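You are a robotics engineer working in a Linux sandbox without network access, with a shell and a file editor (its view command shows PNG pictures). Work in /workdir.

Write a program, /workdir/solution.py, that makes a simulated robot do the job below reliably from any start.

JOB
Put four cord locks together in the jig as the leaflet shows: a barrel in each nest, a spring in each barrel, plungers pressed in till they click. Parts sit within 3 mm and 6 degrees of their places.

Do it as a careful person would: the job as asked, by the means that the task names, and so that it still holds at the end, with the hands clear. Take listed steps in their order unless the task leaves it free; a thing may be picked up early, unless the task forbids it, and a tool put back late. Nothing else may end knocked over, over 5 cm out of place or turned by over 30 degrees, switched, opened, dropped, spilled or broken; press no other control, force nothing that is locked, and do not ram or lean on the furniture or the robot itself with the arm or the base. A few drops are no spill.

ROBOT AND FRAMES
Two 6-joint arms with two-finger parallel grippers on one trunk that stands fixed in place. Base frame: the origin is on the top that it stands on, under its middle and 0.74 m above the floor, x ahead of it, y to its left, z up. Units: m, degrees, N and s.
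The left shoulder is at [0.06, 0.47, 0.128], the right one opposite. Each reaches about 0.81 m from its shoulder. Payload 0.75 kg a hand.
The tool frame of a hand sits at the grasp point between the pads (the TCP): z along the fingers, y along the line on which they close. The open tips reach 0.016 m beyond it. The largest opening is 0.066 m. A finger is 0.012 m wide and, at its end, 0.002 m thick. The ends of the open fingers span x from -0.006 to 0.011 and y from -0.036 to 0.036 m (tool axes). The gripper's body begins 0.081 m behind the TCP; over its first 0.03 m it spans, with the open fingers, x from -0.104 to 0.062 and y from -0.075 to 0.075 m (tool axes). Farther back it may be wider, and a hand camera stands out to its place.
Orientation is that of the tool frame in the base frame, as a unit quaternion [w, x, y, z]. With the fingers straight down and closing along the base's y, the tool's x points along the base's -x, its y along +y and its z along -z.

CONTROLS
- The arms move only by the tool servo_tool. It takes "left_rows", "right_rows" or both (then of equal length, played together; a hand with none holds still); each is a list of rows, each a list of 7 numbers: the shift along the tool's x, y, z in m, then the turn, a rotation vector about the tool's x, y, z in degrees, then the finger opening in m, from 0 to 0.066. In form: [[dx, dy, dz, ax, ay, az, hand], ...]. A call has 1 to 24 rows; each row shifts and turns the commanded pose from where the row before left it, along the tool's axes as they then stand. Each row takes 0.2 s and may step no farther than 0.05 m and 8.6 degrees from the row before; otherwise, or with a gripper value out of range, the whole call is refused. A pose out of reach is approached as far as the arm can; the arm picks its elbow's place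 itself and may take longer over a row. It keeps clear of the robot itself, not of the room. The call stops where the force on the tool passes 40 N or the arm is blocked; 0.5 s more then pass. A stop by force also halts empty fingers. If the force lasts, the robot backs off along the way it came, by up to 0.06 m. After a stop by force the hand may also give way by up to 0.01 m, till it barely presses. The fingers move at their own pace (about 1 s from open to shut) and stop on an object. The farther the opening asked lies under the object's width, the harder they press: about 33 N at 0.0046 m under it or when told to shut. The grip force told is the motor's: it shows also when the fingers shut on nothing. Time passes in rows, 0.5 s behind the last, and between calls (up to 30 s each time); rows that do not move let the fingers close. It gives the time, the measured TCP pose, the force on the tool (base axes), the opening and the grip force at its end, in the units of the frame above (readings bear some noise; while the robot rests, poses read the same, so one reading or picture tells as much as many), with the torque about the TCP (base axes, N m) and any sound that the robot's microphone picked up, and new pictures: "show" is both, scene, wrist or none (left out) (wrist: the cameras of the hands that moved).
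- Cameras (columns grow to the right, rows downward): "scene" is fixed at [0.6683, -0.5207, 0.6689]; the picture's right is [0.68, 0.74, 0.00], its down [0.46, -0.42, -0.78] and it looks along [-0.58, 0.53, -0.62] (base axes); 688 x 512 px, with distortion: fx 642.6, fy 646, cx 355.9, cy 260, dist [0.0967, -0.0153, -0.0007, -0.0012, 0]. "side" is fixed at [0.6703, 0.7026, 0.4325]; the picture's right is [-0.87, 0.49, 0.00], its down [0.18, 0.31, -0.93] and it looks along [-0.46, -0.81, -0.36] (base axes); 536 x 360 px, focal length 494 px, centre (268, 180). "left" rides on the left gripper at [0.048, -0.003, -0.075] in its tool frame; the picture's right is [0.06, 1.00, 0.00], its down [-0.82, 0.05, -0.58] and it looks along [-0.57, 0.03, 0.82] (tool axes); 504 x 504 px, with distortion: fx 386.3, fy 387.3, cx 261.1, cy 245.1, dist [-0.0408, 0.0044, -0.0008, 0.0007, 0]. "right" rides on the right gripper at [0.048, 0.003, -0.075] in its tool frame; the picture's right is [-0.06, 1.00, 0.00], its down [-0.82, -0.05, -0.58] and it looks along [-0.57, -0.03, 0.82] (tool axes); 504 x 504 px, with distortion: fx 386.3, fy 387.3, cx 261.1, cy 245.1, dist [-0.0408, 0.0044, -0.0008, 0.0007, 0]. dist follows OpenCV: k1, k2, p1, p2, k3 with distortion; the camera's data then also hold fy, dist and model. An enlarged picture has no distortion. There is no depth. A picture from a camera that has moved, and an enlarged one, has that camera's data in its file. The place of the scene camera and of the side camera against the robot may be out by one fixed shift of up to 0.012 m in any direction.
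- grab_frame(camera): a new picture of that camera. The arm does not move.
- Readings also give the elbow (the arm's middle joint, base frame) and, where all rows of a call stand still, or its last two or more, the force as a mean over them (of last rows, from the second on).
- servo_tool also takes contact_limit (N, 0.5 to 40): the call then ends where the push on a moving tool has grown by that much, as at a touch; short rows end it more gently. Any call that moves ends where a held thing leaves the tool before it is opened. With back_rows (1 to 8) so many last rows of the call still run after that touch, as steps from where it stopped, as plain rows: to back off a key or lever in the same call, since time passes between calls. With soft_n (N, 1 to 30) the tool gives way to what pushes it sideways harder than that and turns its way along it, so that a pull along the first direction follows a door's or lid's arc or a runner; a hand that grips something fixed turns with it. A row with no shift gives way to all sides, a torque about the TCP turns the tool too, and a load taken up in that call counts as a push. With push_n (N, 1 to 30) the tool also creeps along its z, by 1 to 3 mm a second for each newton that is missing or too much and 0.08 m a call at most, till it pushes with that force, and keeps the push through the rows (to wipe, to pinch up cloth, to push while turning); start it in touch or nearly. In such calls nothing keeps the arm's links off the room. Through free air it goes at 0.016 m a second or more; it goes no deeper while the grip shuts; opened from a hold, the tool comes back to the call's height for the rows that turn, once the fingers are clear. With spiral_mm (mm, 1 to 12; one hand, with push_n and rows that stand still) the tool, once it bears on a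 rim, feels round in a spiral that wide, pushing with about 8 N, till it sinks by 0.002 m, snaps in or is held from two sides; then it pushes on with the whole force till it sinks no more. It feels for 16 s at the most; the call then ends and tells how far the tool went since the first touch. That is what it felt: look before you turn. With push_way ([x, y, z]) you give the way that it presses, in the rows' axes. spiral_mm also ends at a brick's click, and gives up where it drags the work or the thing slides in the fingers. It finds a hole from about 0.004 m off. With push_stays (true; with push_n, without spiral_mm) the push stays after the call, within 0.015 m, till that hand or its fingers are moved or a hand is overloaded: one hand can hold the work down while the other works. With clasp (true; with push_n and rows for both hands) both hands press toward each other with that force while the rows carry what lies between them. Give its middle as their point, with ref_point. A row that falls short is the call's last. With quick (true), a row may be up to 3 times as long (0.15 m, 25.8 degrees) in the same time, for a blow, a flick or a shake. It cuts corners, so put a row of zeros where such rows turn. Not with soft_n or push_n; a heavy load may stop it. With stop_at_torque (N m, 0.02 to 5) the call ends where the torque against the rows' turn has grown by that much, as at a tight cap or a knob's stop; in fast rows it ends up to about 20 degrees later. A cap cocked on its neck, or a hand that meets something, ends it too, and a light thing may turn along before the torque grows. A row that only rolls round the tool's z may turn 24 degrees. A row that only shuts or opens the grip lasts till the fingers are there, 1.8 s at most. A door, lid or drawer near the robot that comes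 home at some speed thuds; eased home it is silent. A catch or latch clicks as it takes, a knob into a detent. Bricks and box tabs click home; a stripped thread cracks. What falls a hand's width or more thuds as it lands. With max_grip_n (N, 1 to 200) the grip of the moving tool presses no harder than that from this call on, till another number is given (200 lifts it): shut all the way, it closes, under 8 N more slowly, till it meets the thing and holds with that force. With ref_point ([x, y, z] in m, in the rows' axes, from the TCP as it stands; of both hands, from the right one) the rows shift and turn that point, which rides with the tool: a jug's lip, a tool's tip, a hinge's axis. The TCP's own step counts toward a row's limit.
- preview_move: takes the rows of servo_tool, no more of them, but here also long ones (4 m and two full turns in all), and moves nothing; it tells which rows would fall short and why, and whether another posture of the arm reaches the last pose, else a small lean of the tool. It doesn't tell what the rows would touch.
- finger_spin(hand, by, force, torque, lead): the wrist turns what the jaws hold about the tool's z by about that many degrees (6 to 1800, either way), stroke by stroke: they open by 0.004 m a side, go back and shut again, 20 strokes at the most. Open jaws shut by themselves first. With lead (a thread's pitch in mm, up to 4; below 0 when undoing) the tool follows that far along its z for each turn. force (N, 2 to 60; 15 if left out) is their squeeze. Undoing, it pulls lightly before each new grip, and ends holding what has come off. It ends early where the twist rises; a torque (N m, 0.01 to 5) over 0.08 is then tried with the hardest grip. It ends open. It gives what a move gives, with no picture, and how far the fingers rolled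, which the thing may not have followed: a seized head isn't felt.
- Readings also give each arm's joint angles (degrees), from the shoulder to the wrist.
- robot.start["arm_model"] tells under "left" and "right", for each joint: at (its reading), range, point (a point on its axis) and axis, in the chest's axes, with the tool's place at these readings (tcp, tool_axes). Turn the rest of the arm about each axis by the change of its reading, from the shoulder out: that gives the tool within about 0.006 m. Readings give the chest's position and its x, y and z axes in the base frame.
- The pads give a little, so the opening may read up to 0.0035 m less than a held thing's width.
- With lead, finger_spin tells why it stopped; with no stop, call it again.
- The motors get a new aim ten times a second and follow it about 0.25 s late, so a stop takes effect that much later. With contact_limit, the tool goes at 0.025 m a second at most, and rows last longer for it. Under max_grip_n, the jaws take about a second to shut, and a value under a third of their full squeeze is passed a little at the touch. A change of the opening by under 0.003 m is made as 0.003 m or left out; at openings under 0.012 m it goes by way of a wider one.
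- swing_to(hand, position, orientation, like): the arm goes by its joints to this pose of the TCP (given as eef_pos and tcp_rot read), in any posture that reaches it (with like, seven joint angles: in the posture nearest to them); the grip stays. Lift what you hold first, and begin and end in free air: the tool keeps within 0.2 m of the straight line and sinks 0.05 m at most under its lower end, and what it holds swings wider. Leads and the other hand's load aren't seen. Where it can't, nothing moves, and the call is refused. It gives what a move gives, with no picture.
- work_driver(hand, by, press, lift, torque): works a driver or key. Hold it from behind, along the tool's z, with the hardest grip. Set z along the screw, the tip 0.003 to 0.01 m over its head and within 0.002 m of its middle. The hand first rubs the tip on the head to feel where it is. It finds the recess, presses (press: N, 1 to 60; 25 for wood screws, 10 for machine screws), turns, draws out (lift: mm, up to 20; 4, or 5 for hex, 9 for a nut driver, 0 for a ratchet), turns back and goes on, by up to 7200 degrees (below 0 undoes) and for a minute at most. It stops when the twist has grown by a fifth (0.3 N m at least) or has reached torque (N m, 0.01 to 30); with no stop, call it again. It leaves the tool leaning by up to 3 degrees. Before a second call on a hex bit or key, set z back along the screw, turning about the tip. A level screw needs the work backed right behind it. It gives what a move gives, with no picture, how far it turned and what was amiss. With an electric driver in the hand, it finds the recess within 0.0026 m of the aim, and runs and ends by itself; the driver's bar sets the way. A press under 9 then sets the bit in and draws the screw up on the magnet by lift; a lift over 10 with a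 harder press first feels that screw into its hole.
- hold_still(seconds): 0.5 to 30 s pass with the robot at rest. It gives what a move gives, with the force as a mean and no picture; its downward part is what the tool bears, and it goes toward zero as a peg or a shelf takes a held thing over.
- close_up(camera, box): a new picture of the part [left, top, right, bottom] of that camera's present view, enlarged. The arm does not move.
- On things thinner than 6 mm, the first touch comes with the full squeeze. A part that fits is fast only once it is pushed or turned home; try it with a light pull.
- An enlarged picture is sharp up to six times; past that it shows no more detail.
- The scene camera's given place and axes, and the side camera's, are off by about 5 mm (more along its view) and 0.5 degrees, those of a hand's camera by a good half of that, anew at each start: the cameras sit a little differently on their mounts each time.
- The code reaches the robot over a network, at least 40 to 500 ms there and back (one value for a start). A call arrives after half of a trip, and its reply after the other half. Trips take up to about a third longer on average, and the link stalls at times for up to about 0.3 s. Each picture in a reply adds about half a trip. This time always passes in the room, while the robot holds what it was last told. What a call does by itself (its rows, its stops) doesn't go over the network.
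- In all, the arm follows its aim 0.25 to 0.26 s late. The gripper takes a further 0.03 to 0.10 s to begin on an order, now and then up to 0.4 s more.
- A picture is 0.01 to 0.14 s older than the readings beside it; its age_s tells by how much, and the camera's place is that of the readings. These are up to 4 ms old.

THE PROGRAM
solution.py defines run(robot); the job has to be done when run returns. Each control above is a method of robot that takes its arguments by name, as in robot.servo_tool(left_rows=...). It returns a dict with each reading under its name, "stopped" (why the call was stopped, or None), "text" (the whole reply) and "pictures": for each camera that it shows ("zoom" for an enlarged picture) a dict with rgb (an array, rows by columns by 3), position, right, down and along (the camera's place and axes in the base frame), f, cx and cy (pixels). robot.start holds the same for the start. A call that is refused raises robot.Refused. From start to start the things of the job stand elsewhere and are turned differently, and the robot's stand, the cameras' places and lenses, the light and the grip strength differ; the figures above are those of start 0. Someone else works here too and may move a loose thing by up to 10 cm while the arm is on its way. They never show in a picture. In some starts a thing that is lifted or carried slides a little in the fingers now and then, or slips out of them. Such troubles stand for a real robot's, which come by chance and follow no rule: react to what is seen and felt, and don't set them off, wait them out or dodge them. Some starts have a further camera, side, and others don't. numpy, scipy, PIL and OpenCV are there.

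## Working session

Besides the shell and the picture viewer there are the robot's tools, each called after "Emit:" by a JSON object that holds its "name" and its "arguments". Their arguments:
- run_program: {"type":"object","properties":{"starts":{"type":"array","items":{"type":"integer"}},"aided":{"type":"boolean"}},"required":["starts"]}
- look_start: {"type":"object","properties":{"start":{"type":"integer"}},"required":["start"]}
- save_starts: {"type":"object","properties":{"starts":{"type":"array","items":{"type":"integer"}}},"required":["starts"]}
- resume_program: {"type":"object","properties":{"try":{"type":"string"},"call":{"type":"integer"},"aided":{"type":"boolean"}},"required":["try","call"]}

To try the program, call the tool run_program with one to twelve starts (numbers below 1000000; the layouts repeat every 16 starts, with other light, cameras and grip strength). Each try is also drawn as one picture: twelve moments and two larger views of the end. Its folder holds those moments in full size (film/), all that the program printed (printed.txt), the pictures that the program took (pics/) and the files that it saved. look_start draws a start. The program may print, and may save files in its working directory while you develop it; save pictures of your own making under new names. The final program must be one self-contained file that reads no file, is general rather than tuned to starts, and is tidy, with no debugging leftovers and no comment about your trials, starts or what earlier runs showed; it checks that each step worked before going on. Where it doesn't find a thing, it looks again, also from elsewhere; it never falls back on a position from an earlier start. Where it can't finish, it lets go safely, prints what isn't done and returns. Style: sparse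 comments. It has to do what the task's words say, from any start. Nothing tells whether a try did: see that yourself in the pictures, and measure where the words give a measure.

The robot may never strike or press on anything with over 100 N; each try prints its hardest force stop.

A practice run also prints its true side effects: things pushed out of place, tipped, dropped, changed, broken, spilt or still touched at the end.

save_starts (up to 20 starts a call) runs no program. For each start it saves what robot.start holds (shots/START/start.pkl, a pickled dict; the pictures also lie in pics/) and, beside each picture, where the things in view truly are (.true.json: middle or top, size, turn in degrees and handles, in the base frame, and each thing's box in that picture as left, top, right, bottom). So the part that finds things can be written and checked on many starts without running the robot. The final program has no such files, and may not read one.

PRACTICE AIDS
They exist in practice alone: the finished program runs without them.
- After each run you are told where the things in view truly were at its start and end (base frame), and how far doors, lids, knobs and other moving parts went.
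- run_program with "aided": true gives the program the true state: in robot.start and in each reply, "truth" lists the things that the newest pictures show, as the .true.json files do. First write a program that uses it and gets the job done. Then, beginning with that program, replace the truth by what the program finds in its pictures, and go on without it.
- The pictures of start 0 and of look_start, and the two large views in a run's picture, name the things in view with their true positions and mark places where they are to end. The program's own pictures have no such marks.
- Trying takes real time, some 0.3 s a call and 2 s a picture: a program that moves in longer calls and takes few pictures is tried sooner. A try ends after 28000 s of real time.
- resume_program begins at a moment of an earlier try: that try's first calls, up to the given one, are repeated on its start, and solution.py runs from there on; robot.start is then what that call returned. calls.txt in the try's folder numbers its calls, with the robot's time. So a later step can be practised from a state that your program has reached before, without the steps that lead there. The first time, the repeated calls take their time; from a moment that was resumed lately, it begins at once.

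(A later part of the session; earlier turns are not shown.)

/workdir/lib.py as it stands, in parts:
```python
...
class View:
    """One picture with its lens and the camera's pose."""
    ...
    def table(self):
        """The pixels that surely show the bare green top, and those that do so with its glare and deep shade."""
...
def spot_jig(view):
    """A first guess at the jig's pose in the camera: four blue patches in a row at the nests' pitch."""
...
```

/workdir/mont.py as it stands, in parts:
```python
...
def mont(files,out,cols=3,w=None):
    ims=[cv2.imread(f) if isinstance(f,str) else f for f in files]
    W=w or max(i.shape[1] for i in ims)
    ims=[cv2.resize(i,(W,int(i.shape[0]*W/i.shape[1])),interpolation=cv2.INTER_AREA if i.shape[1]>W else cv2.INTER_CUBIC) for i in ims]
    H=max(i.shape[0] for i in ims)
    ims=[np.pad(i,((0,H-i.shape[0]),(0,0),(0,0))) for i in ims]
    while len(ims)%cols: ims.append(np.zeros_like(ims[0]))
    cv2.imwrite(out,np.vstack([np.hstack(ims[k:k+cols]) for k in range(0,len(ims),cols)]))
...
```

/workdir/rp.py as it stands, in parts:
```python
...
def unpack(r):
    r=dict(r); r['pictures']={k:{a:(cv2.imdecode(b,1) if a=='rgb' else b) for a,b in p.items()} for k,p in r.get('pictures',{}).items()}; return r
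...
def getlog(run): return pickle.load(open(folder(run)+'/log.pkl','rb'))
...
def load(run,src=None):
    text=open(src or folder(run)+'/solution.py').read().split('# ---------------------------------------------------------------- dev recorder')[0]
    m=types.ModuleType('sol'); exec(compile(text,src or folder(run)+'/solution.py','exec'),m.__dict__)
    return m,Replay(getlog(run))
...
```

```bash
cd /workdir; cat rp.py; cat src/g_parts.py; cat src/f_room.py
```

```text
"""replay: ns,robot=load(run[,src]); then hook and ns['run'](robot)"""
import pickle,cv2,numpy as np,sys,glob,types,time
from mont import mont
np.set_printoptions(precision=2,suppress=True,linewidth=220)
class Refused(Exception): pass
class End(BaseException): pass
def unpack(r):
    r=dict(r); r['pictures']={k:{a:(cv2.imdecode(b,1) if a=='rgb' else b) for a,b in p.items()} for k,p in r.get('pictures',{}).items()}; return r
def folder(run): return sorted(glob.glob(f'/workdir/runs/{run}*'),key=len)[0]
def getlog(run): return pickle.load(open(folder(run)+'/log.pkl','rb'))
class Replay:
    Refused=Refused
    def __init__(s,log,strict=True): s.log=log; s.n=0; s.start=unpack(log[0][2]); s.last=s.start; s.strict=strict; s.truth=things(s.start)
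    def __getattr__(s,name):
        def call(**k):
            s.n+=1
            if s.n>=len(s.log): raise End('log ends')
            n,kk,r=s.log[s.n]
            if n!=name: raise End(f'diverged at {s.n}: {name} vs {n}')
            if isinstance(r,str): raise Refused(r)
            s.last=unpack(r); return s.last
        return call
def things(r):
    t=r.get('truth',[]); return t['things'] if isinstance(t,dict) else t
def load(run,src=None):
    text=open(src or folder(run)+'/solution.py').read().split('# ---------------------------------------------------------------- dev recorder')[0]
    m=types.ModuleType('sol'); exec(compile(text,src or folder(run)+'/solution.py','exec'),m.__dict__)
    return m,Replay(getlog(run))
def hook(owner,name,after=None,before=None):
    f=getattr(owner,name)
    def g(*a,**k):
        if before: before(*a,**k)
        r=f(*a,**k)
        if after: after(r,*a,**k)
        return r
    setattr(owner,name,g)
def play(m,robot):
    try: m.run(robot)
    except (End,m.Trouble) as e: print("END",e)
def draw(m,view,items,scale=1,box=None,label='',gamma=0.8):
    im=cv2.resize((255*(view.rgb[...,::-1]/255.)**gamma).astype(np.uint8),None,fx=scale,fy=scale,interpolation=cv2.INTER_CUBIC)
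    allp=[]
    for it in items:
        o=m.Outline(view,it[0],it[1],it[2] if len(it)>2 else (),spacing=3)
        px=o.pixels(it[1]); allp.append(px)
        for u,v in (px+0.5)*scale-0.5: cv2.circle(im,(int(u*16),int(v*16)),10,it[3] if len(it)>3 else (0,0,255),-1,cv2.LINE_AA,4)
    if box=='auto':
        p=np.concatenate(allp); c=(p.min(0)+p.max(0))/2; h=(p.max(0)-p.min(0)).max()/2+15
        box=[max(0,c[0]-h),max(0,c[1]-h),c[0]+h,c[1]+h]
    if box is not None: im=im[int(box[1]*scale):int(box[3]*scale),int(box[0]*scale):int(box[2]*scale)].copy()
    for k,l in enumerate(str(label).split('\n')):
        cv2.putText(im,l,(5,18+18*k),0,0.55,(0,0,0),3);cv2.putText(im,l,(5,18+18*k),0,0.55,(0,255,255),1)
    return im
def scatter(x,y,bad,title='',size=420):
    im=np.full((size,size,3),255,np.uint8); x,y=np.array(x,float),np.array(y,float)
    u=30+(x-x.min())/np.ptp(x)*(size-45); v=size-25-(y-y.min())/np.ptp(y)*(size-50)
    for a,b,c in zip(u,v,bad): cv2.circle(im,(int(a),int(b)),2,(0,0,255) if c else (0,160,0),-1)
    cv2.putText(im,'%s x %.0f..%.0f y %.0f..%.0f'%(title,x.min(),x.max(),y.min(),y.max()),(5,14),0,0.45,(0,0,0)); return im


# ---------------------------------------------------------------- loose parts

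def dip(image, length):
    """How much darker each pixel is than what lies to both sides of it, in two directions at least."""
    half, dips = int(length / 2), []
    for angle in np.arange(6) * np.pi / 6:
        x, y = round(half * np.cos(angle)), round(half * np.sin(angle))
        line = cv2.line(np.zeros((2 * half + 1,) * 2, np.uint8), (half - x, half - y), (half + x, half + y), 1)
        dips.append(cv2.morphologyEx(image, cv2.MORPH_BLACKHAT, line | line[::-1, ::-1]))
    return np.sort(dips, axis=0)[-2]


def spot_parts(view, table, cell=1.5):
    """Dark or orange patches of the parts' widths in the picture as seen from straight above."""
    steps = np.arange(-330, 330, cell) * MM
    cells = np.stack(np.meshgrid(view.pose[0, 3] + steps, view.pose[1, 3] + steps, 0.012, indexing='ij'), -1)[:, :, 0]
    points = apply(inv(view.pose), cells.reshape(-1, 3))
    pixels = view.project(points)
    seen = view.sees(pixels) & (points[:, 2] > 0) & (norm(points) < min(0.46, 2.2 * view.pose[2, 3]))
    seen = seen.reshape(cells.shape[:2])
    red, green, blue = np.moveaxis(sample(view.tone, pixels.reshape(*seen.shape, 2)), 2, 0)
    light = np.where(seen, green, 0).astype(np.float32)
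    narrow, wide = (dip(light, size / cell) * seen for size in (24, 50))
    orange = np.clip(np.minimum(red - green, red - blue - 0.15), 0, 0.4) * seen
    bare = sample(table.astype(np.float32), pixels.reshape(*seen.shape, 2)) * seen
    on_top = cv2.blur(bare, (35, 35)) > 0.25 * cv2.blur(seen.astype(np.float32), (35, 35))
    for kind, image, blur, least in ((PLUNGER, orange, 6, 0.12), (BARREL, wide, 8, 0.22), (SPRING, narrow, 4, 0.13)):
        image = cv2.GaussianBlur(image, (0, 0), blur / cell)
        peaks = (image == cv2.dilate(image, disc(3.5 * blur / cell))) & (image > least) & seen & on_top
        for spot in cells[peaks][np.argsort(-image[peaks])]:
            yield kind, spot


def silhouette(view, shape, T):
    mask = np.zeros(view.blind.shape, np.uint8)
    if T[2, 3] > 0.03:
        cv2.fillConvexPoly(mask, cv2.convexHull(np.int32(view.project(apply(T, shape.vertices)) + 0.5)), 1)
    return mask


def stands_out(view, table, kind, T):
    """How far the picture shows the part's colour inside its outline and something else, best the top, around it."""
    body, size = silhouette(view, kind.shape, T), view.f[0] * MM / max(T[2, 3], 0.05)
    inside = (cv2.erode(body, disc(2 * size + 2)) > 0) & (view.blind == 0)
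    around = (cv2.dilate(body, disc(9 * size + 4)) > cv2.dilate(body, disc(3 * size + 2))) & (view.blind == 0)
    if inside.sum() < 20 or around.sum() < 20:
        return 0
    red, green, blue = np.moveaxis(view.tone, 2, 0)
    if kind is PLUNGER:
        alike = red - green > min(np.median((red - green)[around]) + 0.1, 0.12)
    else:
        alike = (green < (np.percentile(green[around], 60) + np.percentile(green[inside], 35)) / 2) & (red - green < 0.15)
    if kind is BARREL and (view.pose @ T)[2, 2] < 0.5:
        # A face that is turned to the light is grey.
        tint = green - (red + blue) / 2
        alike |= (tint < 0.4 * np.median(tint[around])) & (red - green < 0.15)
        table = table & ~alike
    return alike[inside].mean() - alike[around].mean() + 0.4 * (table[around].mean() - table[inside].mean())


def wrong_end(view, T):
    """Whether the end that a barrel would turn to the camera belies it: its foot is plain and its mouth is not."""
    eye = inv(T)[:3, 3]
    end = UP * BARREL.height * (eye[2] > 0)
    grid = np.array([(x, y, 0) for x in np.linspace(-10.2, 10.2, 15) for y in np.linspace(-8.7, 8.7, 13)]) * MM + end
    tone = sample(view.tone[..., 1], view.project(apply(T, grid)).reshape(15, 13, 2))
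    steps = np.r_[np.abs(np.diff(tone[3:-3])).max(1), np.abs(np.diff(tone.T[3:-3])).max(1)]
    return abs(unit(eye - end)[2]) > 0.6 and (np.median(steps) > 0.27) != (eye[2] > 0)


def striped(view, T):
    """How clearly (-1 to 1) the picture shows coils across the axis of a spring that lies at T in the camera."""
    steps = np.linspace(-4, 4, 33) * MM
    across = unit(np.cross(T[:3, 2], T[:3, 3]))
    grid = apply(T, SPRING.middle) + steps[:, None, None] * T[:3, 2] + steps[:, None] * across
    along, aside = np.square(np.gradient(sample(view.tone[..., 1], view.project(grid.reshape(-1, 3)).reshape(33, 33, 2))))
    return (along - aside).sum() / ((along + aside).sum() + 1e-9)


class Part:
    """A loose part, from how far it was seen and how surely."""

    def __init__(self, kind, T, distance):
        self.kind, self.T, self.distance, self.score, self.sightings = kind, T, distance, 0, 1
        self.middle, self.standing = apply(T, kind.middle), T[2, 2] > 0.9
        if abs(T[2, 2]) < 0.5:
            # The fingers roll a part that lies aslant onto a face.
            self.T = T @ upright(0, 0, 0, (np.arctan2(T[2, 1], T[2, 0]) + np.pi / 4) % (np.pi / 2) - np.pi / 4)

    def post(self):
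        corners = apply(self.T, self.kind.shape.vertices)
        return (*self.middle[:2], norm(corners[:, :2] - self.middle[:2]).max(), corners[:, 2].max())


def fit_part(view, kind, spot, floor, rests):
    """The best fit of a part that rests near a spot in one of the given ways."""
    fits, eye = [], view.pose[:3, 3]
    for rest in rests:
        level = abs(rest[2, 2]) > 0.5
        yaws = [0] if kind.round and level else np.arange(0, 180 if level or kind.round else 360, 20) * DEG
        height = floor + apply(rest, kind.middle)[2]
        x, y, _ = eye + (spot - eye) * (height - eye[2]) / (spot[2] - eye[2])
        group, spread = [(kind.shape, rest)], spread_of((12, 12, 2.5), (1, 1, 15) if level else (8, 8, 15))
        best = search(view, group, [inv(view.pose) @ upright(x, y, floor, yaw) for yaw in yaws], spread,
                      radius=min(int(view.f[0] * 0.45 * kind.height / norm(spot - eye)), 40))
        if best is None:
            continue
        rivals = [best]
        if level != kind.round:
            seen = view.pose @ best.T
            across = upright(*seen[:2, 3], floor, yaw_of(seen) + np.pi / 2)
            rivals.append(Fit(view, group, inv(view.pose) @ across, spread))
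        for fit in rivals:
            fit.T = fit.T @ rest
        fits += rivals

    def worth(fit):
        standing = (view.pose @ fit.T)[2, 2] > 0.9
        if kind is SPRING and norm(spot - eye) < 0.2:
            return fit.evidence() + (0 if standing else min(3 * striped(view, fit.T) - 1, 0.4))
        return fit.evidence() + (0.8 if kind is SPRING else 0.4) * standing - 3 * (kind is BARREL and wrong_end(view, fit.T))

    return max(fits, default=None, key=worth if len(rests) > 1 else Fit.evidence)


def find_parts(view, table, jig, taken, known, fallen):
    """The loose parts in a picture, but for what lies within the mask. Those of one kind may have fallen over."""
    def on_plate(point):
        return (np.abs(apply(inv(jig), point)[:2]) < PLATE_HALF).all()

    taken, parts = taken.copy(), []
    spots = list(spot_parts(view, table)) + [(part.kind, part.middle) for part in known]
    for kind, spot in sorted(spots, key=lambda entry: (PLUNGER, BARREL, SPRING).index(entry[0])):
        ahead, thorough, floor = apply(inv(view.pose), [spot]), kind is fallen, PLATE * on_plate(spot)
        pixel = np.round(view.project(ahead)).astype(int)
        if ahead[0, 2] < 0.05 or norm(ahead[0]) > 0.47 or not view.sees(pixel)[0] or taken[pixel[0, 1], pixel[0, 0]] \
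                or (floor and not thorough):
            continue
        fit = fit_part(view, kind, spot, floor, kind.rests if thorough else kind.rests[:1])
        if thorough and fit and fit.support > 0.42:
            fit = fit_part(view, kind, apply(view.pose @ fit.T, kind.middle), floor, kind.rests)
        if not fit or fit.support < 0.42:
            continue
        part = Part(kind, view.pose @ fit.T, norm(fit.T[:3, 3]))
        expected = any(old.kind is kind and not old.standing and norm(old.middle - part.middle) < 0.015 for old in known)
        part.score = fit.support + stands_out(view, table, kind, fit.T) + 0.3 * np.clip(fit.evidence() - 2.5, 0, 1) \
            + 0.3 * expected - 0.3 * (kind is BARREL and on_plate(part.middle)) - kind.bar
        shown = view.sees(view.project(apply(fit.T, kind.shape.vertices)), 8).mean()
        if part.score > 0 and (shown > 0.7 if part.standing else shown == 1 and part.distance < 0.38):
            parts.append(part)
            taken |= cv2.dilate(silhouette(view, kind.shape, fit.T), disc(5))
    return parts


# ---------------------------------------------------------------- free space

class Room:
    """What the hands keep clear of. Where no bare top has been seen, something tall may stand;
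    beyond the shoulders there may be a wall."""
    CELL, TALL, STEEP, BEHIND, SIDE = 6 * MM, 0.275, 3.5, 0.078, 0.555
    LOW, HIGH = np.array([-170, -30, 12, -80, 12, -168]) * DEG, np.array([170, 76, 160, 80, 121, 168]) * DEG
    TRUNK = [(0, 0, 0.048, 0.045), (0, 0, 0.04, 0.1), (0.06, 0.47, 0.1, 0.025), (0.06, -0.47, 0.1, 0.025),
             (0.06, 0.47, 0.06, 0.17), (0.06, -0.47, 0.06, 0.17)]
    # The robot keeps its hand, taken as wide open, off its trunk and out of these balls round the arm's foot.
    BALLS, OPEN_HAND = np.array([(0.042, 0.428, 0.063, 0.074), (0.105, 0.43, 0.06, 0.061)]), hand_points(WIDE)
    MAST = np.array([0, 0, 0.097]), unit(np.array([-0.162, 0, 0.476])), 0.02

    def __init__(self):
        self.cells = np.stack(np.meshgrid(np.arange(-0.3, 0.65, self.CELL), np.arange(-0.6, 0.6, self.CELL), 0,
                                          indexing='ij'), axis=-1)[:, :, 0]
        self.looks, self.random = np.zeros(self.cells.shape[:2]), np.random.default_rng(0)
        self.erase()

    def erase(self):
        self.bare = np.zeros(self.looks.shape, bool)
        for x, y, radius, _ in self.TRUNK:
            self.clear(upright(x, y), 1.5 * radius)

    @staticmethod
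    def shown(view, camera, cells):
        """How well (0 to 1) a part on each cell is seen from a camera pose."""
        points = apply(inv(camera), cells.reshape(-1, 3) + BARREL.middle)
        around = points + np.array([(1, 0, 0), (-1, 0, 0), (0, 1, 0), (0, -1, 0)])[:, None] * 0.02
        whole = view.sees(view.project(around.reshape(-1, 3))).reshape(4, -1).all(0) & (points[:, 2] > 0)
        sharp = np.clip((0.56 - norm(points)) / 0.26, 0, 1) ** 1.5 * (camera[2, 3] > 0.5 * norm(points))
        return (sharp * whole).reshape(cells.shape[:-1])

    def add(self, view):
        points, shape = apply(inv(view.pose), self.cells.reshape(-1, 3)), self.bare.shape
        pixels = view.project(points)
        seen = view.sees(pixels, 8) & (points[:, 2] > 0) & (norm(points) < min(0.6, 2 * view.pose[2, 3]))
        green = sample(view.table[0].astype(np.float32), pixels.reshape(*shape, 2)) > 0.9
        self.mark(ndimage.binary_opening(green & seen.reshape(shape)))

    def clear(self, T, radius):
        self.mark(norm(self.cells[..., :2] - T[:2, 3]) < radius)

    def widen(self, spot):
        """Takes the unseen top near a spot as free one cell farther in."""
        self.mark((self.inside < 1.5 * self.CELL) & (norm(self.cells[..., :2] - spot[:2]) < 0.17))

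    def mark(self, bare):
        self.bare |= bare
        self.inside = self.CELL * (ndimage.distance_transform_edt(~self.bare) - ndimage.distance_transform_edt(self.bare))

    def depth(self, spots):
        """How far inside the unseen part of the top each spot lies; below 0 on bare top."""
        index = np.moveaxis(spots[..., :2] - self.cells[0, 0, :2], -1, 0) / self.CELL
        return ndimage.map_coordinates(self.inside, index, order=1, mode='nearest')

    @staticmethod
    def beside(points, posts):
        """How far each point is from the nearest of some upright cylinders: x, y, radius, height."""
        x, y, z = np.moveaxis(points, -1, 0)
        return np.min([np.maximum(np.hypot(x - a, y - b) - radius, z - height) for a, b, radius, height in posts], axis=0)

    def clearance(self, arm, qs, points, posts):
        """Per set of joints, the room to spare (m) for the given points of the hand and for the joints."""
        qs = np.asarray(qs)
        at = carried(arm.chain.forward(qs), points)
        x, y, z = np.moveaxis(at, -1, 0)
        # Something tall, like the leaflet, leans away from the robot; its sides are upright.
        foot = np.stack([x - np.sign(x - arm.chain.shoulder[0]) * z / self.STEEP, y], axis=-1)
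        gap = np.minimum(z, np.maximum(-np.minimum(self.depth(at), self.depth(foot)), z - self.TALL))
        gap = np.minimum.reduce([gap, self.SIDE - np.abs(y), self.beside(at, self.TRUNK + list(posts))])
        base, axis, radius = self.MAST
        gap = np.minimum(gap, norm(np.cross(at - base, axis)) - radius)
        read = qs - arm.bend(qs)
        spread = carried(arm.chain.forward(read), self.OPEN_HAND) * (1, arm.side, 1)
        own = np.minimum((norm(spread[:, :, None] - self.BALLS[:, :3]) - self.BALLS[:, 3]).min(2),
                         self.beside(spread, self.TRUNK[:2]) + MM) - self.OPEN_HAND[:, 3]
        limits = np.minimum(read - self.LOW, self.HIGH - read).min(1)
        for q in arm.barred:
            limits = np.minimum(limits, np.abs(qs - q).max(1) - 3 * DEG)
        # An upper arm that leans back sweeps the space behind the shoulder, which no camera shows.
        back, heading = np.maximum(11 * DEG - qs[:, 1], 0), -arm.side * qs[:, 0]
        behind = (0.32 * np.sin(back) + 0.02) * np.sin(heading) + 0.03 * np.abs(np.cos(heading))
        return np.minimum.reduce([(gap - points[..., 3]).min(1), own.min(1), np.where(limits < 0, 0.3 * limits, 1),
                                  self.BEHIND - behind])

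    def route(self, arm, goal, points, posts):
        """Corners of a clear path in joint space from where the arm is."""
        start, random = arm.q, self.random
        ends = self.clearance(arm, [start, goal], points, posts)

        def cost(corners):
            legs = [np.linspace(a, b, int(np.abs((b - a) / arm.PACE).max() * 2.5) + 2)
                    for a, b in zip([start, *corners], corners)]
            qs = np.concatenate(legs)
            tips = arm.chain.forward(qs)[:, :3, 3]
            wanted = np.minimum.reduce([np.full(len(qs), 12 * MM), ends[0] + 0.15 * norm(tips - tips[0]),
                                        ends[1] + 0.15 * norm(tips - tips[-1])])
            room = self.clearance(arm, qs, points, posts)
            short = (wanted - room).max()
            return len(qs) / 100 + max(short, 0) / MM, short, room.min()

        best = [goal]
        score, short, least = cost(best)
        for attempt in range(400):
            if short < 0.5 * MM and (attempt == 0 or attempt > 80):
                break
            corners = start + np.sort(random.uniform(0, 1, 2))[:, None] * (goal - start)
            if len(best) > 1:
                corners += (best[:-1] - corners) * random.choice((0, 0.8, 1))
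            stray = random.normal(size=(2, 6)) * (10, 10, 12, 3, 10, 25) * DEG * random.choice((0.1, 0.3, 0.6, 1.5))
            corners = [*(corners + stray), goal]
            trial = cost(corners)
            if trial[0] < score:
                best, (score, short, least) = corners, trial
        if least < min(ends[0], 0) - 2 * MM:
            raise Trouble('no clear way for the %s arm' % arm.name)
        return best
```

View /workdir/runs/023_start38/pics/013_left.png

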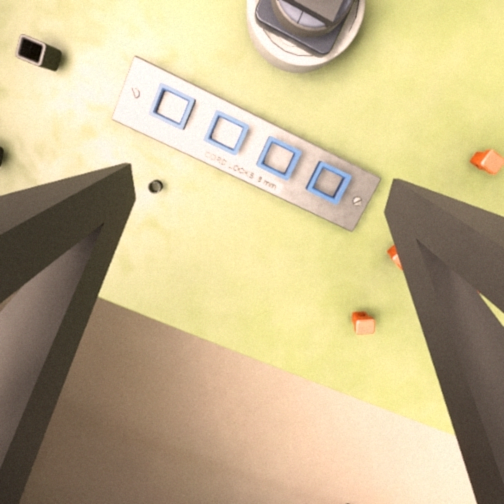

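```bash
cd /workdir && cat > tmp/s38.py <<'E'
from rp import *
m,robot=load('023_start38','lib.py'); m.note=lambda *a:None
log=getlog('023_start38')
ims=[]
for n in (0,9,13,23,41):
  r=unpack(log[n][2])
  for cam,p in r['pictures'].items():
    if cam not in('left','right'): continue
    v=m.View(p)
    red,green,blue=np.moveaxis(v.tone,2,0)
    print(n,cam,'b-r pct',np.percentile(blue-red,[50,99,99.5,99.9]),'b-g',np.percentile(blue-green,[50,99,99.5,99.9]),'seeds',len(list(m.spot_jig(v))))
    mask=((blue - red > 0.3) & (blue - green > 0.12))
    a=v.rgb[...,::-1].copy(); b=a.copy(); b[mask]=(255,0,0); b[v.table[1]]=(0,128,0); b[v.table[0]]=(0,255,0)
    ims+= [a,b]
    if n==13:
        for xy in ((90,120),(150,230),(250,260),(420,100),(300,400),(230,115),(330,165),(365,322),(50,55),(140,75)): print(xy,v.rgb[xy[1]-1:xy[1]+2,xy[0]-1:xy[0]+2].reshape(-1,3).mean(0))
cv2.imwrite('tmp/o.png',mont(ims,4,400))
E
cat mont.py; ./py tmp/s38.py; cat src/i_work.py
```

```text
import sys,cv2,numpy as np
def mont(files,out,cols=3,w=None):
    ims=[cv2.imread(f) if isinstance(f,str) else f for f in files]
    W=w or max(i.shape[1] for i in ims)
    ims=[cv2.resize(i,(W,int(i.shape[0]*W/i.shape[1])),interpolation=cv2.INTER_AREA if i.shape[1]>W else cv2.INTER_CUBIC) for i in ims]
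    H=max(i.shape[0] for i in ims)
    ims=[np.pad(i,((0,H-i.shape[0]),(0,0),(0,0))) for i in ims]
    while len(ims)%cols: ims.append(np.zeros_like(ims[0]))
    cv2.imwrite(out,np.vstack([np.hstack(ims[k:k+cols]) for k in range(0,len(ims),cols)]))
if __name__=='__main__':
    mont(sys.argv[4:],sys.argv[1],int(sys.argv[2]),int(sys.argv[3]) or None)
0 right b-r pct [-0.19 -0.01 -0.    0.02] b-g [-0.14 -0.05 -0.04 -0.03] seeds 0
0 left b-r pct [-0.28 -0.1  -0.1  -0.08] b-g [-0.16 -0.07 -0.06 -0.04] seeds 0
13 left b-r pct [-0.33  0.02  0.14  0.29] b-g [-0.2   0.04  0.1   0.17] seeds 0
(90, 120) [254.22 252.78 244.89]
(150, 230) [254.33 248.89 202.89]
(250, 260) [254.33 241.67 173.22]
(420, 100) [247.78 239.11 152.11]
(300, 400) [251.89 234.89 163.44]
(230, 115) [247.89 233.   169.33]
(330, 165) [254.78 246.11 176.67]
(365, 322) [239.67 230.44 144.33]
(50, 55) [254.   249.89 202.33]
(140, 75) [254.33 254.56 215.  ]


# ---------------------------------------------------------------- planning

@functools.cache
def grasps(kind, standing):
    """Ways to hold a part: the tool's pose in the part's frame, the held spot, the gap, the gap a quarter turn on,
    and how often the part has to be set down before it stands."""
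    options, pad = [], PAD if standing else PAD + 2 * MM * UP
    tilts = np.array([0, 8, 16, 24, 32, 40, 46, 52, 70, 90, 110, 128, 140, 160, 180])
    for heading, tilt in itertools.product(np.arange(0, 360, 15 if kind.round else 90) * DEG, np.unique([tilts, -tilts])):
        half, height = (kind.head, kind.hold) if abs(tilt) < 100 else (kind.foot, kind.height - kind.hold)
        R = about('z', heading) @ DOWN @ about('y', tilt * DEG)
        widths = 2 * (half[::-1] if abs(np.cos(heading)) > 0.5 else half)
        # On the table the hand can lean by 52 degrees to its camera's side and by 40 to the other.
        stops = 1 + (not -52 <= tilt <= 40) + (not -140 <= tilt <= 128)
        options.append((pose(UP * height - R @ pad, R), UP * height, *widths, stops))
    for heading, end in itertools.product([] if standing or kind.round else np.arange(0, 360, 15) * DEG, (1, -1)):
        R = about('z', heading) @ turn((end * np.pi / 2, 0, 0))
        options.append((pose(kind.middle - R @ pad, R), kind.middle, kind.height, kind.height, 2))
    return [np.array(column) for column in zip(*options)]


def withdrawn(tools, distance):
    return shifted(tools, -tools[..., :3, 2] * distance)


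class Plan:
    """How to take a part: the arm, the part's pose and one of its grasps."""

    def __init__(self, cost, arm=None, part=None, T=None, grasp=None, spot=None, width=None, other=None):
        self.cost, self.arm, self.part, self.T = cost, arm, part, T
        self.grasp, self.spot, self.width, self.other = grasp, spot, width, other


class Planner(Bench):
    """Weighs the ways to take a part, to put it in and to set it down for a better grip."""
    HOVER, SLACK, DETOUR = 50 * MM, 12 * MM, 8

    def effort(self, arm, tools, width, skip, load=None):
        """What it costs to work at each tool pose; endless where there is no room. On the table the hand comes
        along its fingers and leaves with the load's corners; at a nest it comes from straight above."""
        cost = np.full(len(tools), np.inf)
        some = (tilt_of(tools) < (35 if load is None else 56) * DEG) & (np.abs(tools[:, 2, 1]) < 0.15)
        if not some.any():
            return cost
        tools, hand, posts, room, elbow = tools[some], hand_points(width + self.SLACK), self.posts(skip), [], []
        for lift in (0, 0.015, 0.03, self.HOVER):
            qs = arm.joints(shifted(tools, UP * lift) if load is None else withdrawn(tools, lift))
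            points = hand if load is None or not lift else \
                np.concatenate([np.broadcast_to(hand, (len(qs), *hand.shape)), load[some]], axis=1)
            room.append(self.room.clearance(arm, qs, points, posts))
            elbow.append(qs[:, 2])
        room, stretch = np.min(room, axis=0), np.maximum(60 * DEG - np.min(elbow, axis=0), 0)
        cost[some] = np.where(room > 0, 6 * np.clip(1 - room / (6 * MM), 0, 1) ** 2, np.inf) \
            + (tilt_of(tools) / (18 * DEG)) ** 2 + (stretch / (10 * DEG)) ** 2
        return cost

    @staticmethod
    def corners(kind, holds):
        points = carried(holds, kind.corners)
        return np.concatenate([points, np.full((*points.shape[:2], 1), MM)], axis=2)

    def to_nest(self, arm, kind, tools, width, number):
        """Turns of the part about the nest's axis, and for each the cost of putting it in with each grasp."""
        nest = self.calibration.jig() @ NESTS[number]
        spins = [upright(0, 0, 0, yaw) for yaw in np.arange(0, 360, 90 if kind.round else 180) * DEG]
        costs = []
        for spin in spins:
            at = shifted(nest @ spin, UP * kind.release) @ tools
            across, hidden = 1 - (at[:, :3, 1] @ nest[:3, 0]) ** 2, np.maximum(at[:, 2, 0], 0)
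            costs.append(self.effort(arm, at, width, number) + 1.5 * across + 4 * hidden)
        return spins, np.array(costs)

    def plan(self, part, number, arms, haste=1 / 30):
        best, (*options, stops) = Plan(np.inf), grasps(part.kind, part.standing)
        sunk = max(-apply(part.T, part.kind.shape.vertices)[:, 2].min(), 0)
        # Either end of a spring may be its top.
        ways = [part.T] + [part.T @ pose(2 * SPRING.middle, DOWN)] * (part.kind is SPRING and not part.standing)
        for arm, width, T in itertools.product(arms, np.unique(options[2]), ways):
            cost = np.full(len(options[0]), np.inf)
            some = np.flatnonzero(options[2] == width)
            held = options[0][some]
            cost[some] = self.effort(arm, shifted(T, UP * sunk) @ held, width, part,
                                     self.corners(part.kind, np.linalg.inv(held)))
            some = np.flatnonzero(cost < best.cost)
            if len(some):
                held = options[0][some]
                detour = self.DETOUR * (2 * stops[some] - 1)
                cost[some] += np.minimum(self.to_nest(arm, part.kind, held, width, number)[1].min(0), detour) \
                    + haste * np.abs((arm.joints(T @ held) - arm.q) / arm.PACE).max(1)
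                if cost.min() < best.cost:
                    best = Plan(cost.min(), arm, part, T, *(column[cost.argmin()] for column in options))
        return best

    def resting_place(self, arm, number):
        """The pose on the open table in which the held part is best left to be taken anew."""
        kind, spots = arm.load, self.room.cells[::4, ::4].reshape(-1, 3)
        free = np.min([-self.room.depth(spots)] + [norm(spots[:, :2] - post[:2]) - post[2]
                                                   for post in self.room.TRUNK + self.posts()], axis=0)
        awkward = ((norm(spots[:, :2] - arm.chain.shoulder[:2]) - 0.37) / 0.06) ** 2 \
            + (np.maximum(0.09 - free, 0) / 0.02) ** 2 + norm(spots - arm.tool()[:3, 3]) / 0.15
        spots = spots[np.argsort(np.where(free > 0.035, awkward, np.inf))[:min(np.sum(free > 0.035), 40):4]]
        options = []
        for rest, spin in itertools.product(kind.rests[:4] if len(spots) else [], (0, 90, 180, 270)):
            if kind.round or spin % 180 == 0:
                squared = upright(0, 0, 0, spin * DEG - kind.round * yaw_of(inv(arm.hold) @ pose(rotation=DOWN)))
                places = np.array([upright(x, y, 0, yaw * DEG) @ rest @ squared
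                                   for x, y, _ in spots for yaw in range(0, 360, 30)])
                costs = self.effort(arm, places @ inv(arm.hold), arm.width, None,
                                    self.corners(kind, np.broadcast_to(arm.hold, places.shape)))
                options += [(costs[k], places[k]) for k in np.argsort(costs)[:12:3] if costs[k] < np.inf]
        if not options:
            raise Trouble('no room to set the %s down' % kind.name)
        return min(options, key=lambda option: option[0] + min(self.plan(Part(kind, option[1], 0), number, self.arms).cost, 99))[1]


# ---------------------------------------------------------------- the job

class Job(Planner):
    SQUEEZE = 1.25 * MM

    def __init__(self, robot):
        super().__init__(robot)
        self.dropped, self.last_seen, self.misses, self.ventures, self.clicked = False, None, 0, 0, set()

    def busy(self):
        return self.use(min(self.arms, key=lambda arm: arm.parked))

    def clicks(self):
        return sum(arm.clicks for arm in self.arms)

    # ------------------------------------------------------------ taking

    def approach(self, plan, number):
        """Hovers over the part until a close look agrees with the plan."""
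        arm, kind = plan.arm, plan.part.kind
        self.use(arm)
        for _ in range(4):
            old = plan.part
            if abs(arm.grip - plan.width - self.SLACK) > MM:
                arm.set_fingers(plan.width + self.SLACK)
            self.go(arm, arm.joints(withdrawn(plan.T @ plan.grasp, self.HOVER)))
            near = [part for part in self.see_parts(arm, self.look(arm), (self.dropped or not old.standing) and kind)
                    if part.kind is kind and norm(part.middle - old.middle) < 0.025]
            if not near:
                self.parts = [part for part in self.parts if part is not old]
                self.forget(old.middle)
                raise Trouble('the %s is not where it was seen' % kind.name)
            plan = self.plan(min(near, key=lambda part: norm(part.middle - old.middle)), number, [arm], haste=1 / 4)
            if not plan.arm:
                raise Trouble('no room to take the %s' % kind.name)
            gap = twist(inv(withdrawn(plan.T @ plan.grasp, self.HOVER)) @ arm.tool())
            if norm(gap[:3]) < 15 * MM and norm(gap[3:]) < 20 * DEG:
                return plan
        raise Trouble('the hand did not get over the %s' % kind.name)

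    def pick(self, plan):
        arm, part, kind = plan.arm, plan.part, plan.part.kind
        tool = plan.T @ plan.grasp
        if abs(arm.grip - plan.width - self.SLACK) > MM:
            arm.set_fingers(plan.width + self.SLACK)
        arm.way_out = withdrawn(tool, self.HOVER)
        arm.line(withdrawn(tool, 33 * MM))
        if arm.lower(tool, -tool[:3, 2], step=4 * MM) > 2 * MM:
            arm.barred.append(arm.joints(tool))
            raise Trouble('the fingers did not get down round the %s' % kind.name)
        arm.relax()
        hold = inv(arm.tool()) @ plan.T
        arm.set_fingers(0)
        note('grip', kind.name, arm.name, arm.opening, plan.width, tilt_of(tool) / DEG, twist(hold @ plan.grasp) / spread_of(1, 1))
        width = min(plan.width, plan.other, key=lambda width: abs(width - self.SQUEEZE - arm.opening))
        if abs(width - self.SQUEEZE - arm.opening) > 1.6 * MM:
            arm.set_fingers(plan.width + self.SLACK)
            self.dropped = True
            raise Trouble('the grip missed the %s' % kind.name)
        self.parts = [other for other in self.parts if other is not part]
        # The fingers square the part up; their gap tells whether it was seen a quarter turn off.
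        planned = inv(plan.grasp) @ upright(0, 0, 0, 0 if width == plan.width else np.pi / 2)
        arm.load, arm.width, self.misses = kind, width, 0
        arm.hold = shifted(planned, (apply(hold, plan.spot) - apply(planned, plan.spot)) * (1, 0, 1))
        arm.back_out()

    @staticmethod
    def check_grip(arm):
        if arm.opening < arm.width - 4 * MM:
            raise Trouble('the %s has left the hand' % arm.load.name)

    def see_load(self, arm, view):
        """Finds how the part sits between the fingers: as last known, unless it has clearly slid."""
        self.check_grip(arm)
        down = -arm.tool()[2, :3]
        pad = inv(arm.mount) @ pose(PAD, about('y', np.arctan2(down[0], down[2])))
        group = [(arm.load.shape, inv(arm.mount @ pad) @ arm.hold)]
        # A coil's outline tells its distance poorly, so a spring is taken to slide only downward.
        level = 0.15 if arm.load is SPRING else 1.5
        kept = Fit(view, group, pad, spread_of((level, 0.7, 1), (0.7, 0.8, 0.7)))
        slid = [search(view, group, [pad @ pose((0, 0, slide * MM), about('y', tilt * DEG)) for slide in (-2, 2, 6)],
                       spread_of((2 * level, 0.7, 4), (1, 12 if tilt else 1, 1)), radius=30, keep=2, prior=pad)
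                for tilt in range(-24, 25, 6)]

        def worth(fit):
            moved = twist(inv(pad) @ fit.T)
            return fit.evidence() + 0.3 * (fit is kept) - 0.2 * norm(moved[:3]) / MM - 0.1 * abs(moved[4]) / DEG

        fit = max([kept, *filter(None, slid)], key=worth)
        note('   load', kept.support, fit.support, twist(inv(pad) @ fit.T) / spread_of(1, 1))
        if fit.support < 0.4:
            raise Trouble('the %s is not seen in the hand' % arm.load.name)
        arm.hold = arm.mount @ fit.T @ group[0][1]

    def let_go(self, arm):
        arm.relax()
        arm.load = None
        arm.set_fingers(arm.width + self.SLACK)

    def set_down(self, arm, number):
        kind, place = arm.load, self.resting_place(arm, number)
        note('set down', kind.name, place[:3, 3] / MM, lean_of(place) / DEG)
        self.go(arm, arm.joints(withdrawn(place @ inv(arm.hold), self.HOVER)))
        view = self.look(arm)
        try:
            self.see_load(arm, view)
        except Trouble:
            self.dropped = True
        self.see_parts(arm, view)
        if any(norm(part.middle[:2] - place[:2, 3]) < 0.04 for part in self.parts):
            raise Trouble('the place for the %s is taken' % kind.name)
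        tool = place @ inv(arm.hold)
        arm.way_out = withdrawn(tool, self.HOVER)
        arm.line(shifted(tool, UP * 14 * MM))
        arm.lower(shifted(tool, UP * -5 * MM), touch=11 * MM, step=2 * MM, give=3 * MM)
        self.parts.append(Part(kind, shifted(arm.tool() @ arm.hold, UP * (tool - arm.tool())[2, 3]), 0.2))
        self.let_go(arm)
        arm.back_out()

    # ------------------------------------------------------------ putting in

    def see_nest(self, arm, view, number):
        fit = self.see_jig(arm, view)
        if not fit:
            raise Trouble('the jig is not seen')
        return view.pose @ fit.T @ NESTS[number]

    def insert(self, arm, number, spin):
        """Lowers the held part into its place and lets it go; a plunger is pressed on until it clicks."""
        kind, nest, clicks = arm.load, self.calibration.jig() @ NESTS[number], arm.clicks

        def at(height):
            return shifted(nest @ spin, UP * height) @ inv(arm.hold)

        self.go(arm, arm.joints(at(kind.rim + 18 * MM)))
        for _ in range(3):
            view = self.look(arm)
            self.see_load(arm, view)
            nest = self.see_nest(arm, view, number)
            gap = twist(inv(at(kind.rim + 16 * MM)) @ arm.tool())
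            if norm(gap[3:]) > 12 * DEG:
                raise Trouble('the %s has turned in the hand' % kind.name)
            arm.line(at(kind.rim + 11 * MM))
            if norm(gap[:3]) < 8 * MM and norm(gap[3:]) < 4 * DEG:
                break
        # The fingertips must stay above the rim, or they would jam in it as they open.
        tips = apply(at(0), hand_points(arm.width)[:, :3])[:, 2].min() - nest[2, 3]
        release = max(kind.release, kind.rim + 2.5 * MM - tips)
        if release > kind.rim - 3.5 * MM:
            self.misses = np.inf
            raise Trouble('the %s sits too deep in the hand' % kind.name)
        arm.way_out = at(kind.rim + 18 * MM)
        height = release + arm.lower(at(release), touch=kind.rim - release + MM)
        note('insert', kind.name, arm.name, number, height / MM, release / MM, (height + tips - kind.rim) / MM, tilt_of(arm.tool()) / DEG, arm.q[2] / DEG)
        if height > max(kind.rim - 3.5 * MM, release + MM):
            raise Trouble('the %s did not go in' % kind.name)
        if kind is PLUNGER and arm.clicks == clicks:
            arm.lower(at(kind.seat - 10 * MM), touch=1, step=3 * MM, give=45 * MM)
            note('pressed', arm.clicks - clicks)
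        self.check_grip(arm)
        self.let_go(arm)
        if kind is SPRING:
            arm.set_fingers(0)
            if arm.opening > arm.width / 2:
                arm.load, arm.hold = kind, inv(arm.tool()) @ shifted(nest @ spin, UP * height)
                raise Trouble('the spring has not dropped')
        self.filled[number].append(kind)
        arm.back_out()

    def press(self, arm, number):
        """Presses a plunger with the shut fingertips."""
        tip = pose((3.6 * MM, 0, 15.5 * MM))
        options = np.array([pose(UP * PLUNGER.height, about('z', heading * DEG) @ DOWN @ about('y', tilt * DEG)) @ inv(tip)
                            for heading in (0, 90) for tilt in (0, 10, -10, 20, -20)])
        spins, costs = self.to_nest(arm, PLUNGER, options, 0, number)
        spin, option = np.unravel_index(costs.argmin(), costs.shape)
        nest, tool = self.calibration.jig() @ NESTS[number], spins[spin] @ options[option]
        arm.set_fingers(0)
        self.go(arm, arm.joints(shifted(nest @ tool, UP * (PLUNGER.seat + 30 * MM))))
        tool = shifted(self.see_nest(arm, self.look(arm), number) @ tool, UP * PLUNGER.seat)
        arm.way_out = shifted(tool, UP * 30 * MM)
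        arm.line(shifted(tool, UP * 18 * MM))
        arm.lower(shifted(tool, UP * -10 * MM), touch=18 * MM, step=3 * MM, give=45 * MM)
        arm.relax()
        arm.back_out()

    def seated(self, number, kind):
        """Whether a look from above shows a part in its place."""
        arm = self.busy()
        nest, heading = self.calibration.jig() @ NESTS[number], yaw_of(arm.tool() @ pose(rotation=DOWN))
        for turned, distance in ((0, 0.13), (90, 0.15), (self.random.uniform(20, 160), 0.17), (0, 0.15)):
            view = self.look(arm) if kind is not SPRING and distance < 0.15 else \
                self.look_at(arm, apply(nest, UP * 0.02), distance, heading + np.array([turned, -turned]) * DEG, -0.5)
            fit = self.see_jig(arm, view)
            if fit and shows(view, fit.T @ NESTS[number], kind):
                return True
        return False

    def confirm(self, number):
        """Strikes off what the nest does not show."""
        kinds = self.filled[number]
        while kinds and not self.seated(number, kinds[-1]):
            note('GONE', kinds[-1].name, number)
            kinds.pop()
            self.clicked.discard(number)
            self.dropped = True
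            self.forget((self.calibration.jig() @ NESTS[number])[:3, 3])

    # ------------------------------------------------------------ the whole

    def forget(self, spot):
        """A part is missed here, so the table round it needs another look."""
        self.last_seen = spot[:2]
        self.room.looks[norm(self.room.cells[..., :2] - spot[:2]) < 0.25] = 0

    def hunt(self, kind, attempt):
        """Looks anew at the parts that cannot be got at, and for others, first round the spot where one went missing."""
        known = [part for part in self.parts if part.kind is kind]
        for part in self.parts:
            part.distance, part.score = part.distance + 0.03, part.score - 0.1
        for part in known:
            arm = self.use(self.arms[int(part.middle[1] < 0)])
            view = self.look_at(arm, part.middle, 0.26, self.random.uniform(0, 2 * np.pi, 3))
            self.see_parts(arm, view, (self.dropped or not part.standing) and kind)
            if part.sightings > 2 and attempt > 1 and self.ventures < 7:
                self.room.widen(part.middle)
                self.ventures += 1
        if len(known) >= sum(kind not in kinds for kinds in self.filled) and attempt % 4 < 3:
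            return
        if self.last_seen is not None and attempt % 4 < 3:
            places = [(self.arms[int(self.last_seen[1] < 0)], self.last_seen, 0.1 + 0.03 * attempt)]
        else:
            places = [(arm, (0.13, 0.2 * arm.side), 0.24 + 0.05 * (attempt % 4))
                      for arm in sorted(self.arms, key=lambda arm: arm.parked)]
        for (arm, centre, width), _ in itertools.product(places, range(3)):
            self.room.looks *= 0.92
            self.survey(arm, centre, width, (self.dropped or attempt > 2) and kind)
            if sum(part.kind is kind for part in self.parts) > len(known):
                return

    def recover(self):
        for arm in self.arms:
            if arm.load and not arm.parked:
                arm.set_fingers(0)
                if arm.opening < arm.width - 4 * MM:
                    note('lost', arm.load.name)
                    arm.load, self.dropped = None, True
                    self.forget(arm.tool()[:3, 3])
            arm.back_out()
            if arm.astray:
                arm.swing(arm.q)

    def step(self, kind, number, attempt):
        """One go at a nest: takes a part unless one is held, and puts it in or sets it down to take it better."""
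        if not any(arm.load for arm in self.arms):
            plans = [self.plan(part, number, self.arms) for part in self.parts if part.kind is kind]
            note('fill', kind.name, number, np.array([plan.cost for plan in plans]))
            plan = min(plans + [Plan(np.inf)], key=lambda plan: plan.cost)
            if not plan.arm:
                return self.hunt(kind, attempt)
            self.pick(self.approach(plan, number))
        arm = next(arm for arm in self.arms if arm.load)
        spins, costs = self.to_nest(arm, kind, inv(arm.hold)[None], arm.width, number)
        self.misses += 1
        if self.misses > 3 or costs.min() > self.DETOUR + 1 + attempt:
            return self.set_down(arm, number)
        self.insert(arm, number, spins[costs.argmin()])

    def fill(self, kind, number):
        kinds, clicks, failed = self.filled[number], self.clicks(), False
        for attempt in range(24):
            try:
                if failed:
                    self.recover()
                # A part that got away may have fallen into its place.
                if kind not in kinds and not self.busy().load and (failed and self.dropped or attempt % 6 == 5):
                    kinds += [kind] * self.seated(number, kind)
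                failed = False
                if kind not in kinds:
                    self.step(kind, number, attempt)
                if kind in kinds:
                    for _ in range(2):
                        if kind is PLUNGER and self.clicks() == clicks:
                            self.press(self.busy(), number)
                    if kind is PLUNGER and self.clicks() > clicks:
                        self.clicked.add(number)
                    if all(kind in others for others in self.filled):
                        self.dropped, self.last_seen = False, None
                    return self.confirm(number)
            except Trouble as trouble:
                note('TROUBLE', trouble)
                failed = True
        raise Trouble('no %s could be put into nest %d' % (kind.name, number + 1))

    def insist(self, action, *arguments):
        for attempt in range(3):
            try:
                self.recover()
                return action(*arguments)
            except Trouble as trouble:
                note('TROUBLE', trouble)
                if attempt == 2:
                    raise

    def missing(self):
        return [(kind, number) for kind in KINDS for number, kinds in enumerate(self.filled) if kind not in kinds]

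    def work(self):
        for arm in self.arms:
            self.insist(self.wake, arm)
        for arm in self.arms:
            self.insist(self.calibrate, arm)
        for arm, _ in itertools.product(self.arms[::-1], range(4)):
            self.insist(self.survey, arm, (0.13, 0.2 * arm.side), 0.24)
        for _ in range(20):
            kind = self.missing()[0][0]
            supply = np.mean([part.middle for part in self.parts if part.kind is kind] or [UP], axis=0)
            self.fill(kind, max((number for other, number in self.missing() if other is kind),
                                key=lambda number: norm((self.calibration.jig() @ NESTS[number])[:3, 3] - supply)))
            for number in [] if self.missing() else range(len(NESTS)):
                self.insist(self.confirm, number)
            if not self.missing():
                return
        raise Trouble('the parts do not stay in')

    def withdraw(self, arm):
        """Puts down what is still held and takes the hand clear."""
        if arm.load:
            self.set_down(arm, 0)
        if not arm.parked:
            self.park(arm)


def note(*words):
    with open('notes.txt', 'a') as file, np.printoptions(precision=2, suppress=True):
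        print(*[round(float(w), 4) if isinstance(w, float) else w for w in words], file=file)


def run(robot):
    job = Job(robot)
    for action, *arguments in [(job.work,)] + [(job.insist, job.withdraw, arm) for arm in job.arms]:
        try:
            action(*arguments)
        except (Trouble, robot.Refused) as trouble:
            print('Stopped:', trouble)
    missing = ['the %s in nest %d' % (kind.name, number + 1) for kind, number in job.missing()]
    missing += ['the click in nest %d' % (number + 1) for number, kinds in enumerate(job.filled)
                if PLUNGER in kinds and number not in job.clicked]
    print('Not done: ' + ', '.join(missing) if missing else 'All four cord locks are put together.')Traceback (most recent call last):
  File "/workdir/tmp/s38.py", line 17, in <module>
    cv2.imwrite('tmp/o.png',mont(ims,4,400))
                            ~~~~^^^^^^^^^^^
  File "/workdir/mont.py", line 9, in mont
    cv2.imwrite(out,np.vstack([np.hstack(ims[k:k+cols]) for k in range(0,len(ims),cols)]))
    ~~~~~~~~~~~^^^^^^^^^^^^^^^^^^^^^^^^^^^^^^^^^^^^^^^^^^^^^^^^^^^^^^^^^^^^^^^^^^^^^^^^^^^
cv2.error: OpenCV(4.12.0) :-1: error: (-5:Bad argument) in function 'imwrite'
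> Overload resolution failed:
>  - Expected 'filename' to be a str or path-like object
>  - Expected 'filename' to be a str or path-like object
```

Emit:
{"name": "save_starts", "arguments": {"starts": [1000,1001,1002,1003,1004,1005,1006,1007,1008,1009,1010,1011,1012,1013,1014,1015,1016,1017,1018,1019]}}

```text
shots/1000: start.pkl, pics/000_scene.true.json, pics/000_right.true.json, pics/000_left.true.json, pics/000_side.true.json
shots/1001: start.pkl, pics/000_scene.true.json, pics/000_right.true.json, pics/000_left.true.json, pics/000_side.true.json
shots/1002: start.pkl, pics/000_scene.true.json, pics/000_right.true.json, pics/000_left.true.json, pics/000_side.true.json
shots/1003: start.pkl, pics/000_scene.true.json, pics/000_right.true.json, pics/000_left.true.json, pics/000_side.true.json
shots/1004: start.pkl, pics/000_scene.true.json, pics/000_right.true.json, pics/000_left.true.json, pics/000_side.true.json
shots/1005: start.pkl, pics/000_scene.true.json, pics/000_right.true.json, pics/000_left.true.json, pics/000_side.true.json
shots/1006: start.pkl, pics/000_scene.true.json, pics/000_right.true.json, pics/000_left.true.json, pics/000_side.true.json
shots/1007: start.pkl, pics/000_scene.true.json, pics/000_right.true.json, pics/000_left.true.json, pics/000_side.true.json
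shots/1008: start.pkl, pics/000_scene.true.json, pics/000_right.true.json, pics/000_left.true.json, pics/000_side.true.json
shots/1009: start.pkl, pics/000_scene.true.json, pics/000_right.true.json, pics/000_left.true.json, pics/000_side.true.json
shots/1010: start.pkl, pics/000_scene.true.json, pics/000_right.true.json, pics/000_left.true.json, pics/000_side.true.json
shots/1011: start.pkl, pics/000_scene.true.json, pics/000_right.true.json, pics/000_left.true.json, pics/000_side.true.json
shots/1012: start.pkl, pics/000_scene.true.json, pics/000_right.true.json, pics/000_left.true.json, pics/000_side.true.json
shots/1013: start.pkl, pics/000_scene.true.json, pics/000_right.true.json, pics/000_left.true.json, pics/000_side.true.json
shots/1014: start.pkl, pics/000_scene.true.json, pics/000_right.true.json, pics/000_left.true.json, pics/000_side.true.json
shots/1015: start.pkl, pics/000_scene.true.json, pics/000_right.true.json, pics/000_left.true.json, pics/000_side.true.json
shots/1016: start.pkl, pics/000_scene.true.json, pics/000_right.true.json, pics/000_left.true.json, pics/000_side.true.json
shots/1017: start.pkl, pics/000_scene.true.json, pics/000_right.true.json, pics/000_left.true.json, pics/000_side.true.json
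shots/1018: start.pkl, pics/000_scene.true.json, pics/000_right.true.json, pics/000_left.true.json, pics/000_side.true.json
shots/1019: start.pkl, pics/000_scene.true.json, pics/000_right.true.json, pics/000_left.true.json, pics/000_side.true.json
```

```bash
cd /workdir && sed -i "s#cv2.imwrite('tmp/o.png',mont(ims,4,400))#mont(ims,'tmp/o.png',4,400)#; s#for n in (0,9,13,23,41):#for n in (0,10,13,22,40,52):#" tmp/s38.py && ./py tmp/s38.py | grep seeds; ls shots | tr '\n' ' '; df -h /workdir | tail -1
```

```text
0 right b-r pct [-0.19 -0.01 -0.    0.02] b-g [-0.14 -0.05 -0.04 -0.03] seeds 0
0 left b-r pct [-0.28 -0.1  -0.1  -0.08] b-g [-0.16 -0.07 -0.06 -0.04] seeds 0
10 left b-r pct [-0.32  0.08  0.2   0.35] b-g [-0.19  0.07  0.13  0.2 ] seeds 0
13 left b-r pct [-0.33  0.02  0.14  0.29] b-g [-0.2   0.04  0.1   0.17] seeds 0
22 left b-r pct [-0.28  0.12  0.25  0.39] b-g [-0.19  0.08  0.16  0.22] seeds 0
40 left b-r pct [-0.31  0.03  0.18  0.34] b-g [-0.2   0.05  0.12  0.19] seeds 0
52 left b-r pct [-0.33 -0.02  0.07  0.2 ] b-g [-0.25  0.03  0.08  0.16] seeds 0
0 1 10 1000 1001 1002 1003 1004 1005 1006 1007 1008 1009 1010 1011 1012 1013 1014 1015 1016 1017 1018 1019 11 12 13 14 15 2 3 4 5 6 7 8 9 /dev/vda        252G  9.3G   72G  12% /
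```

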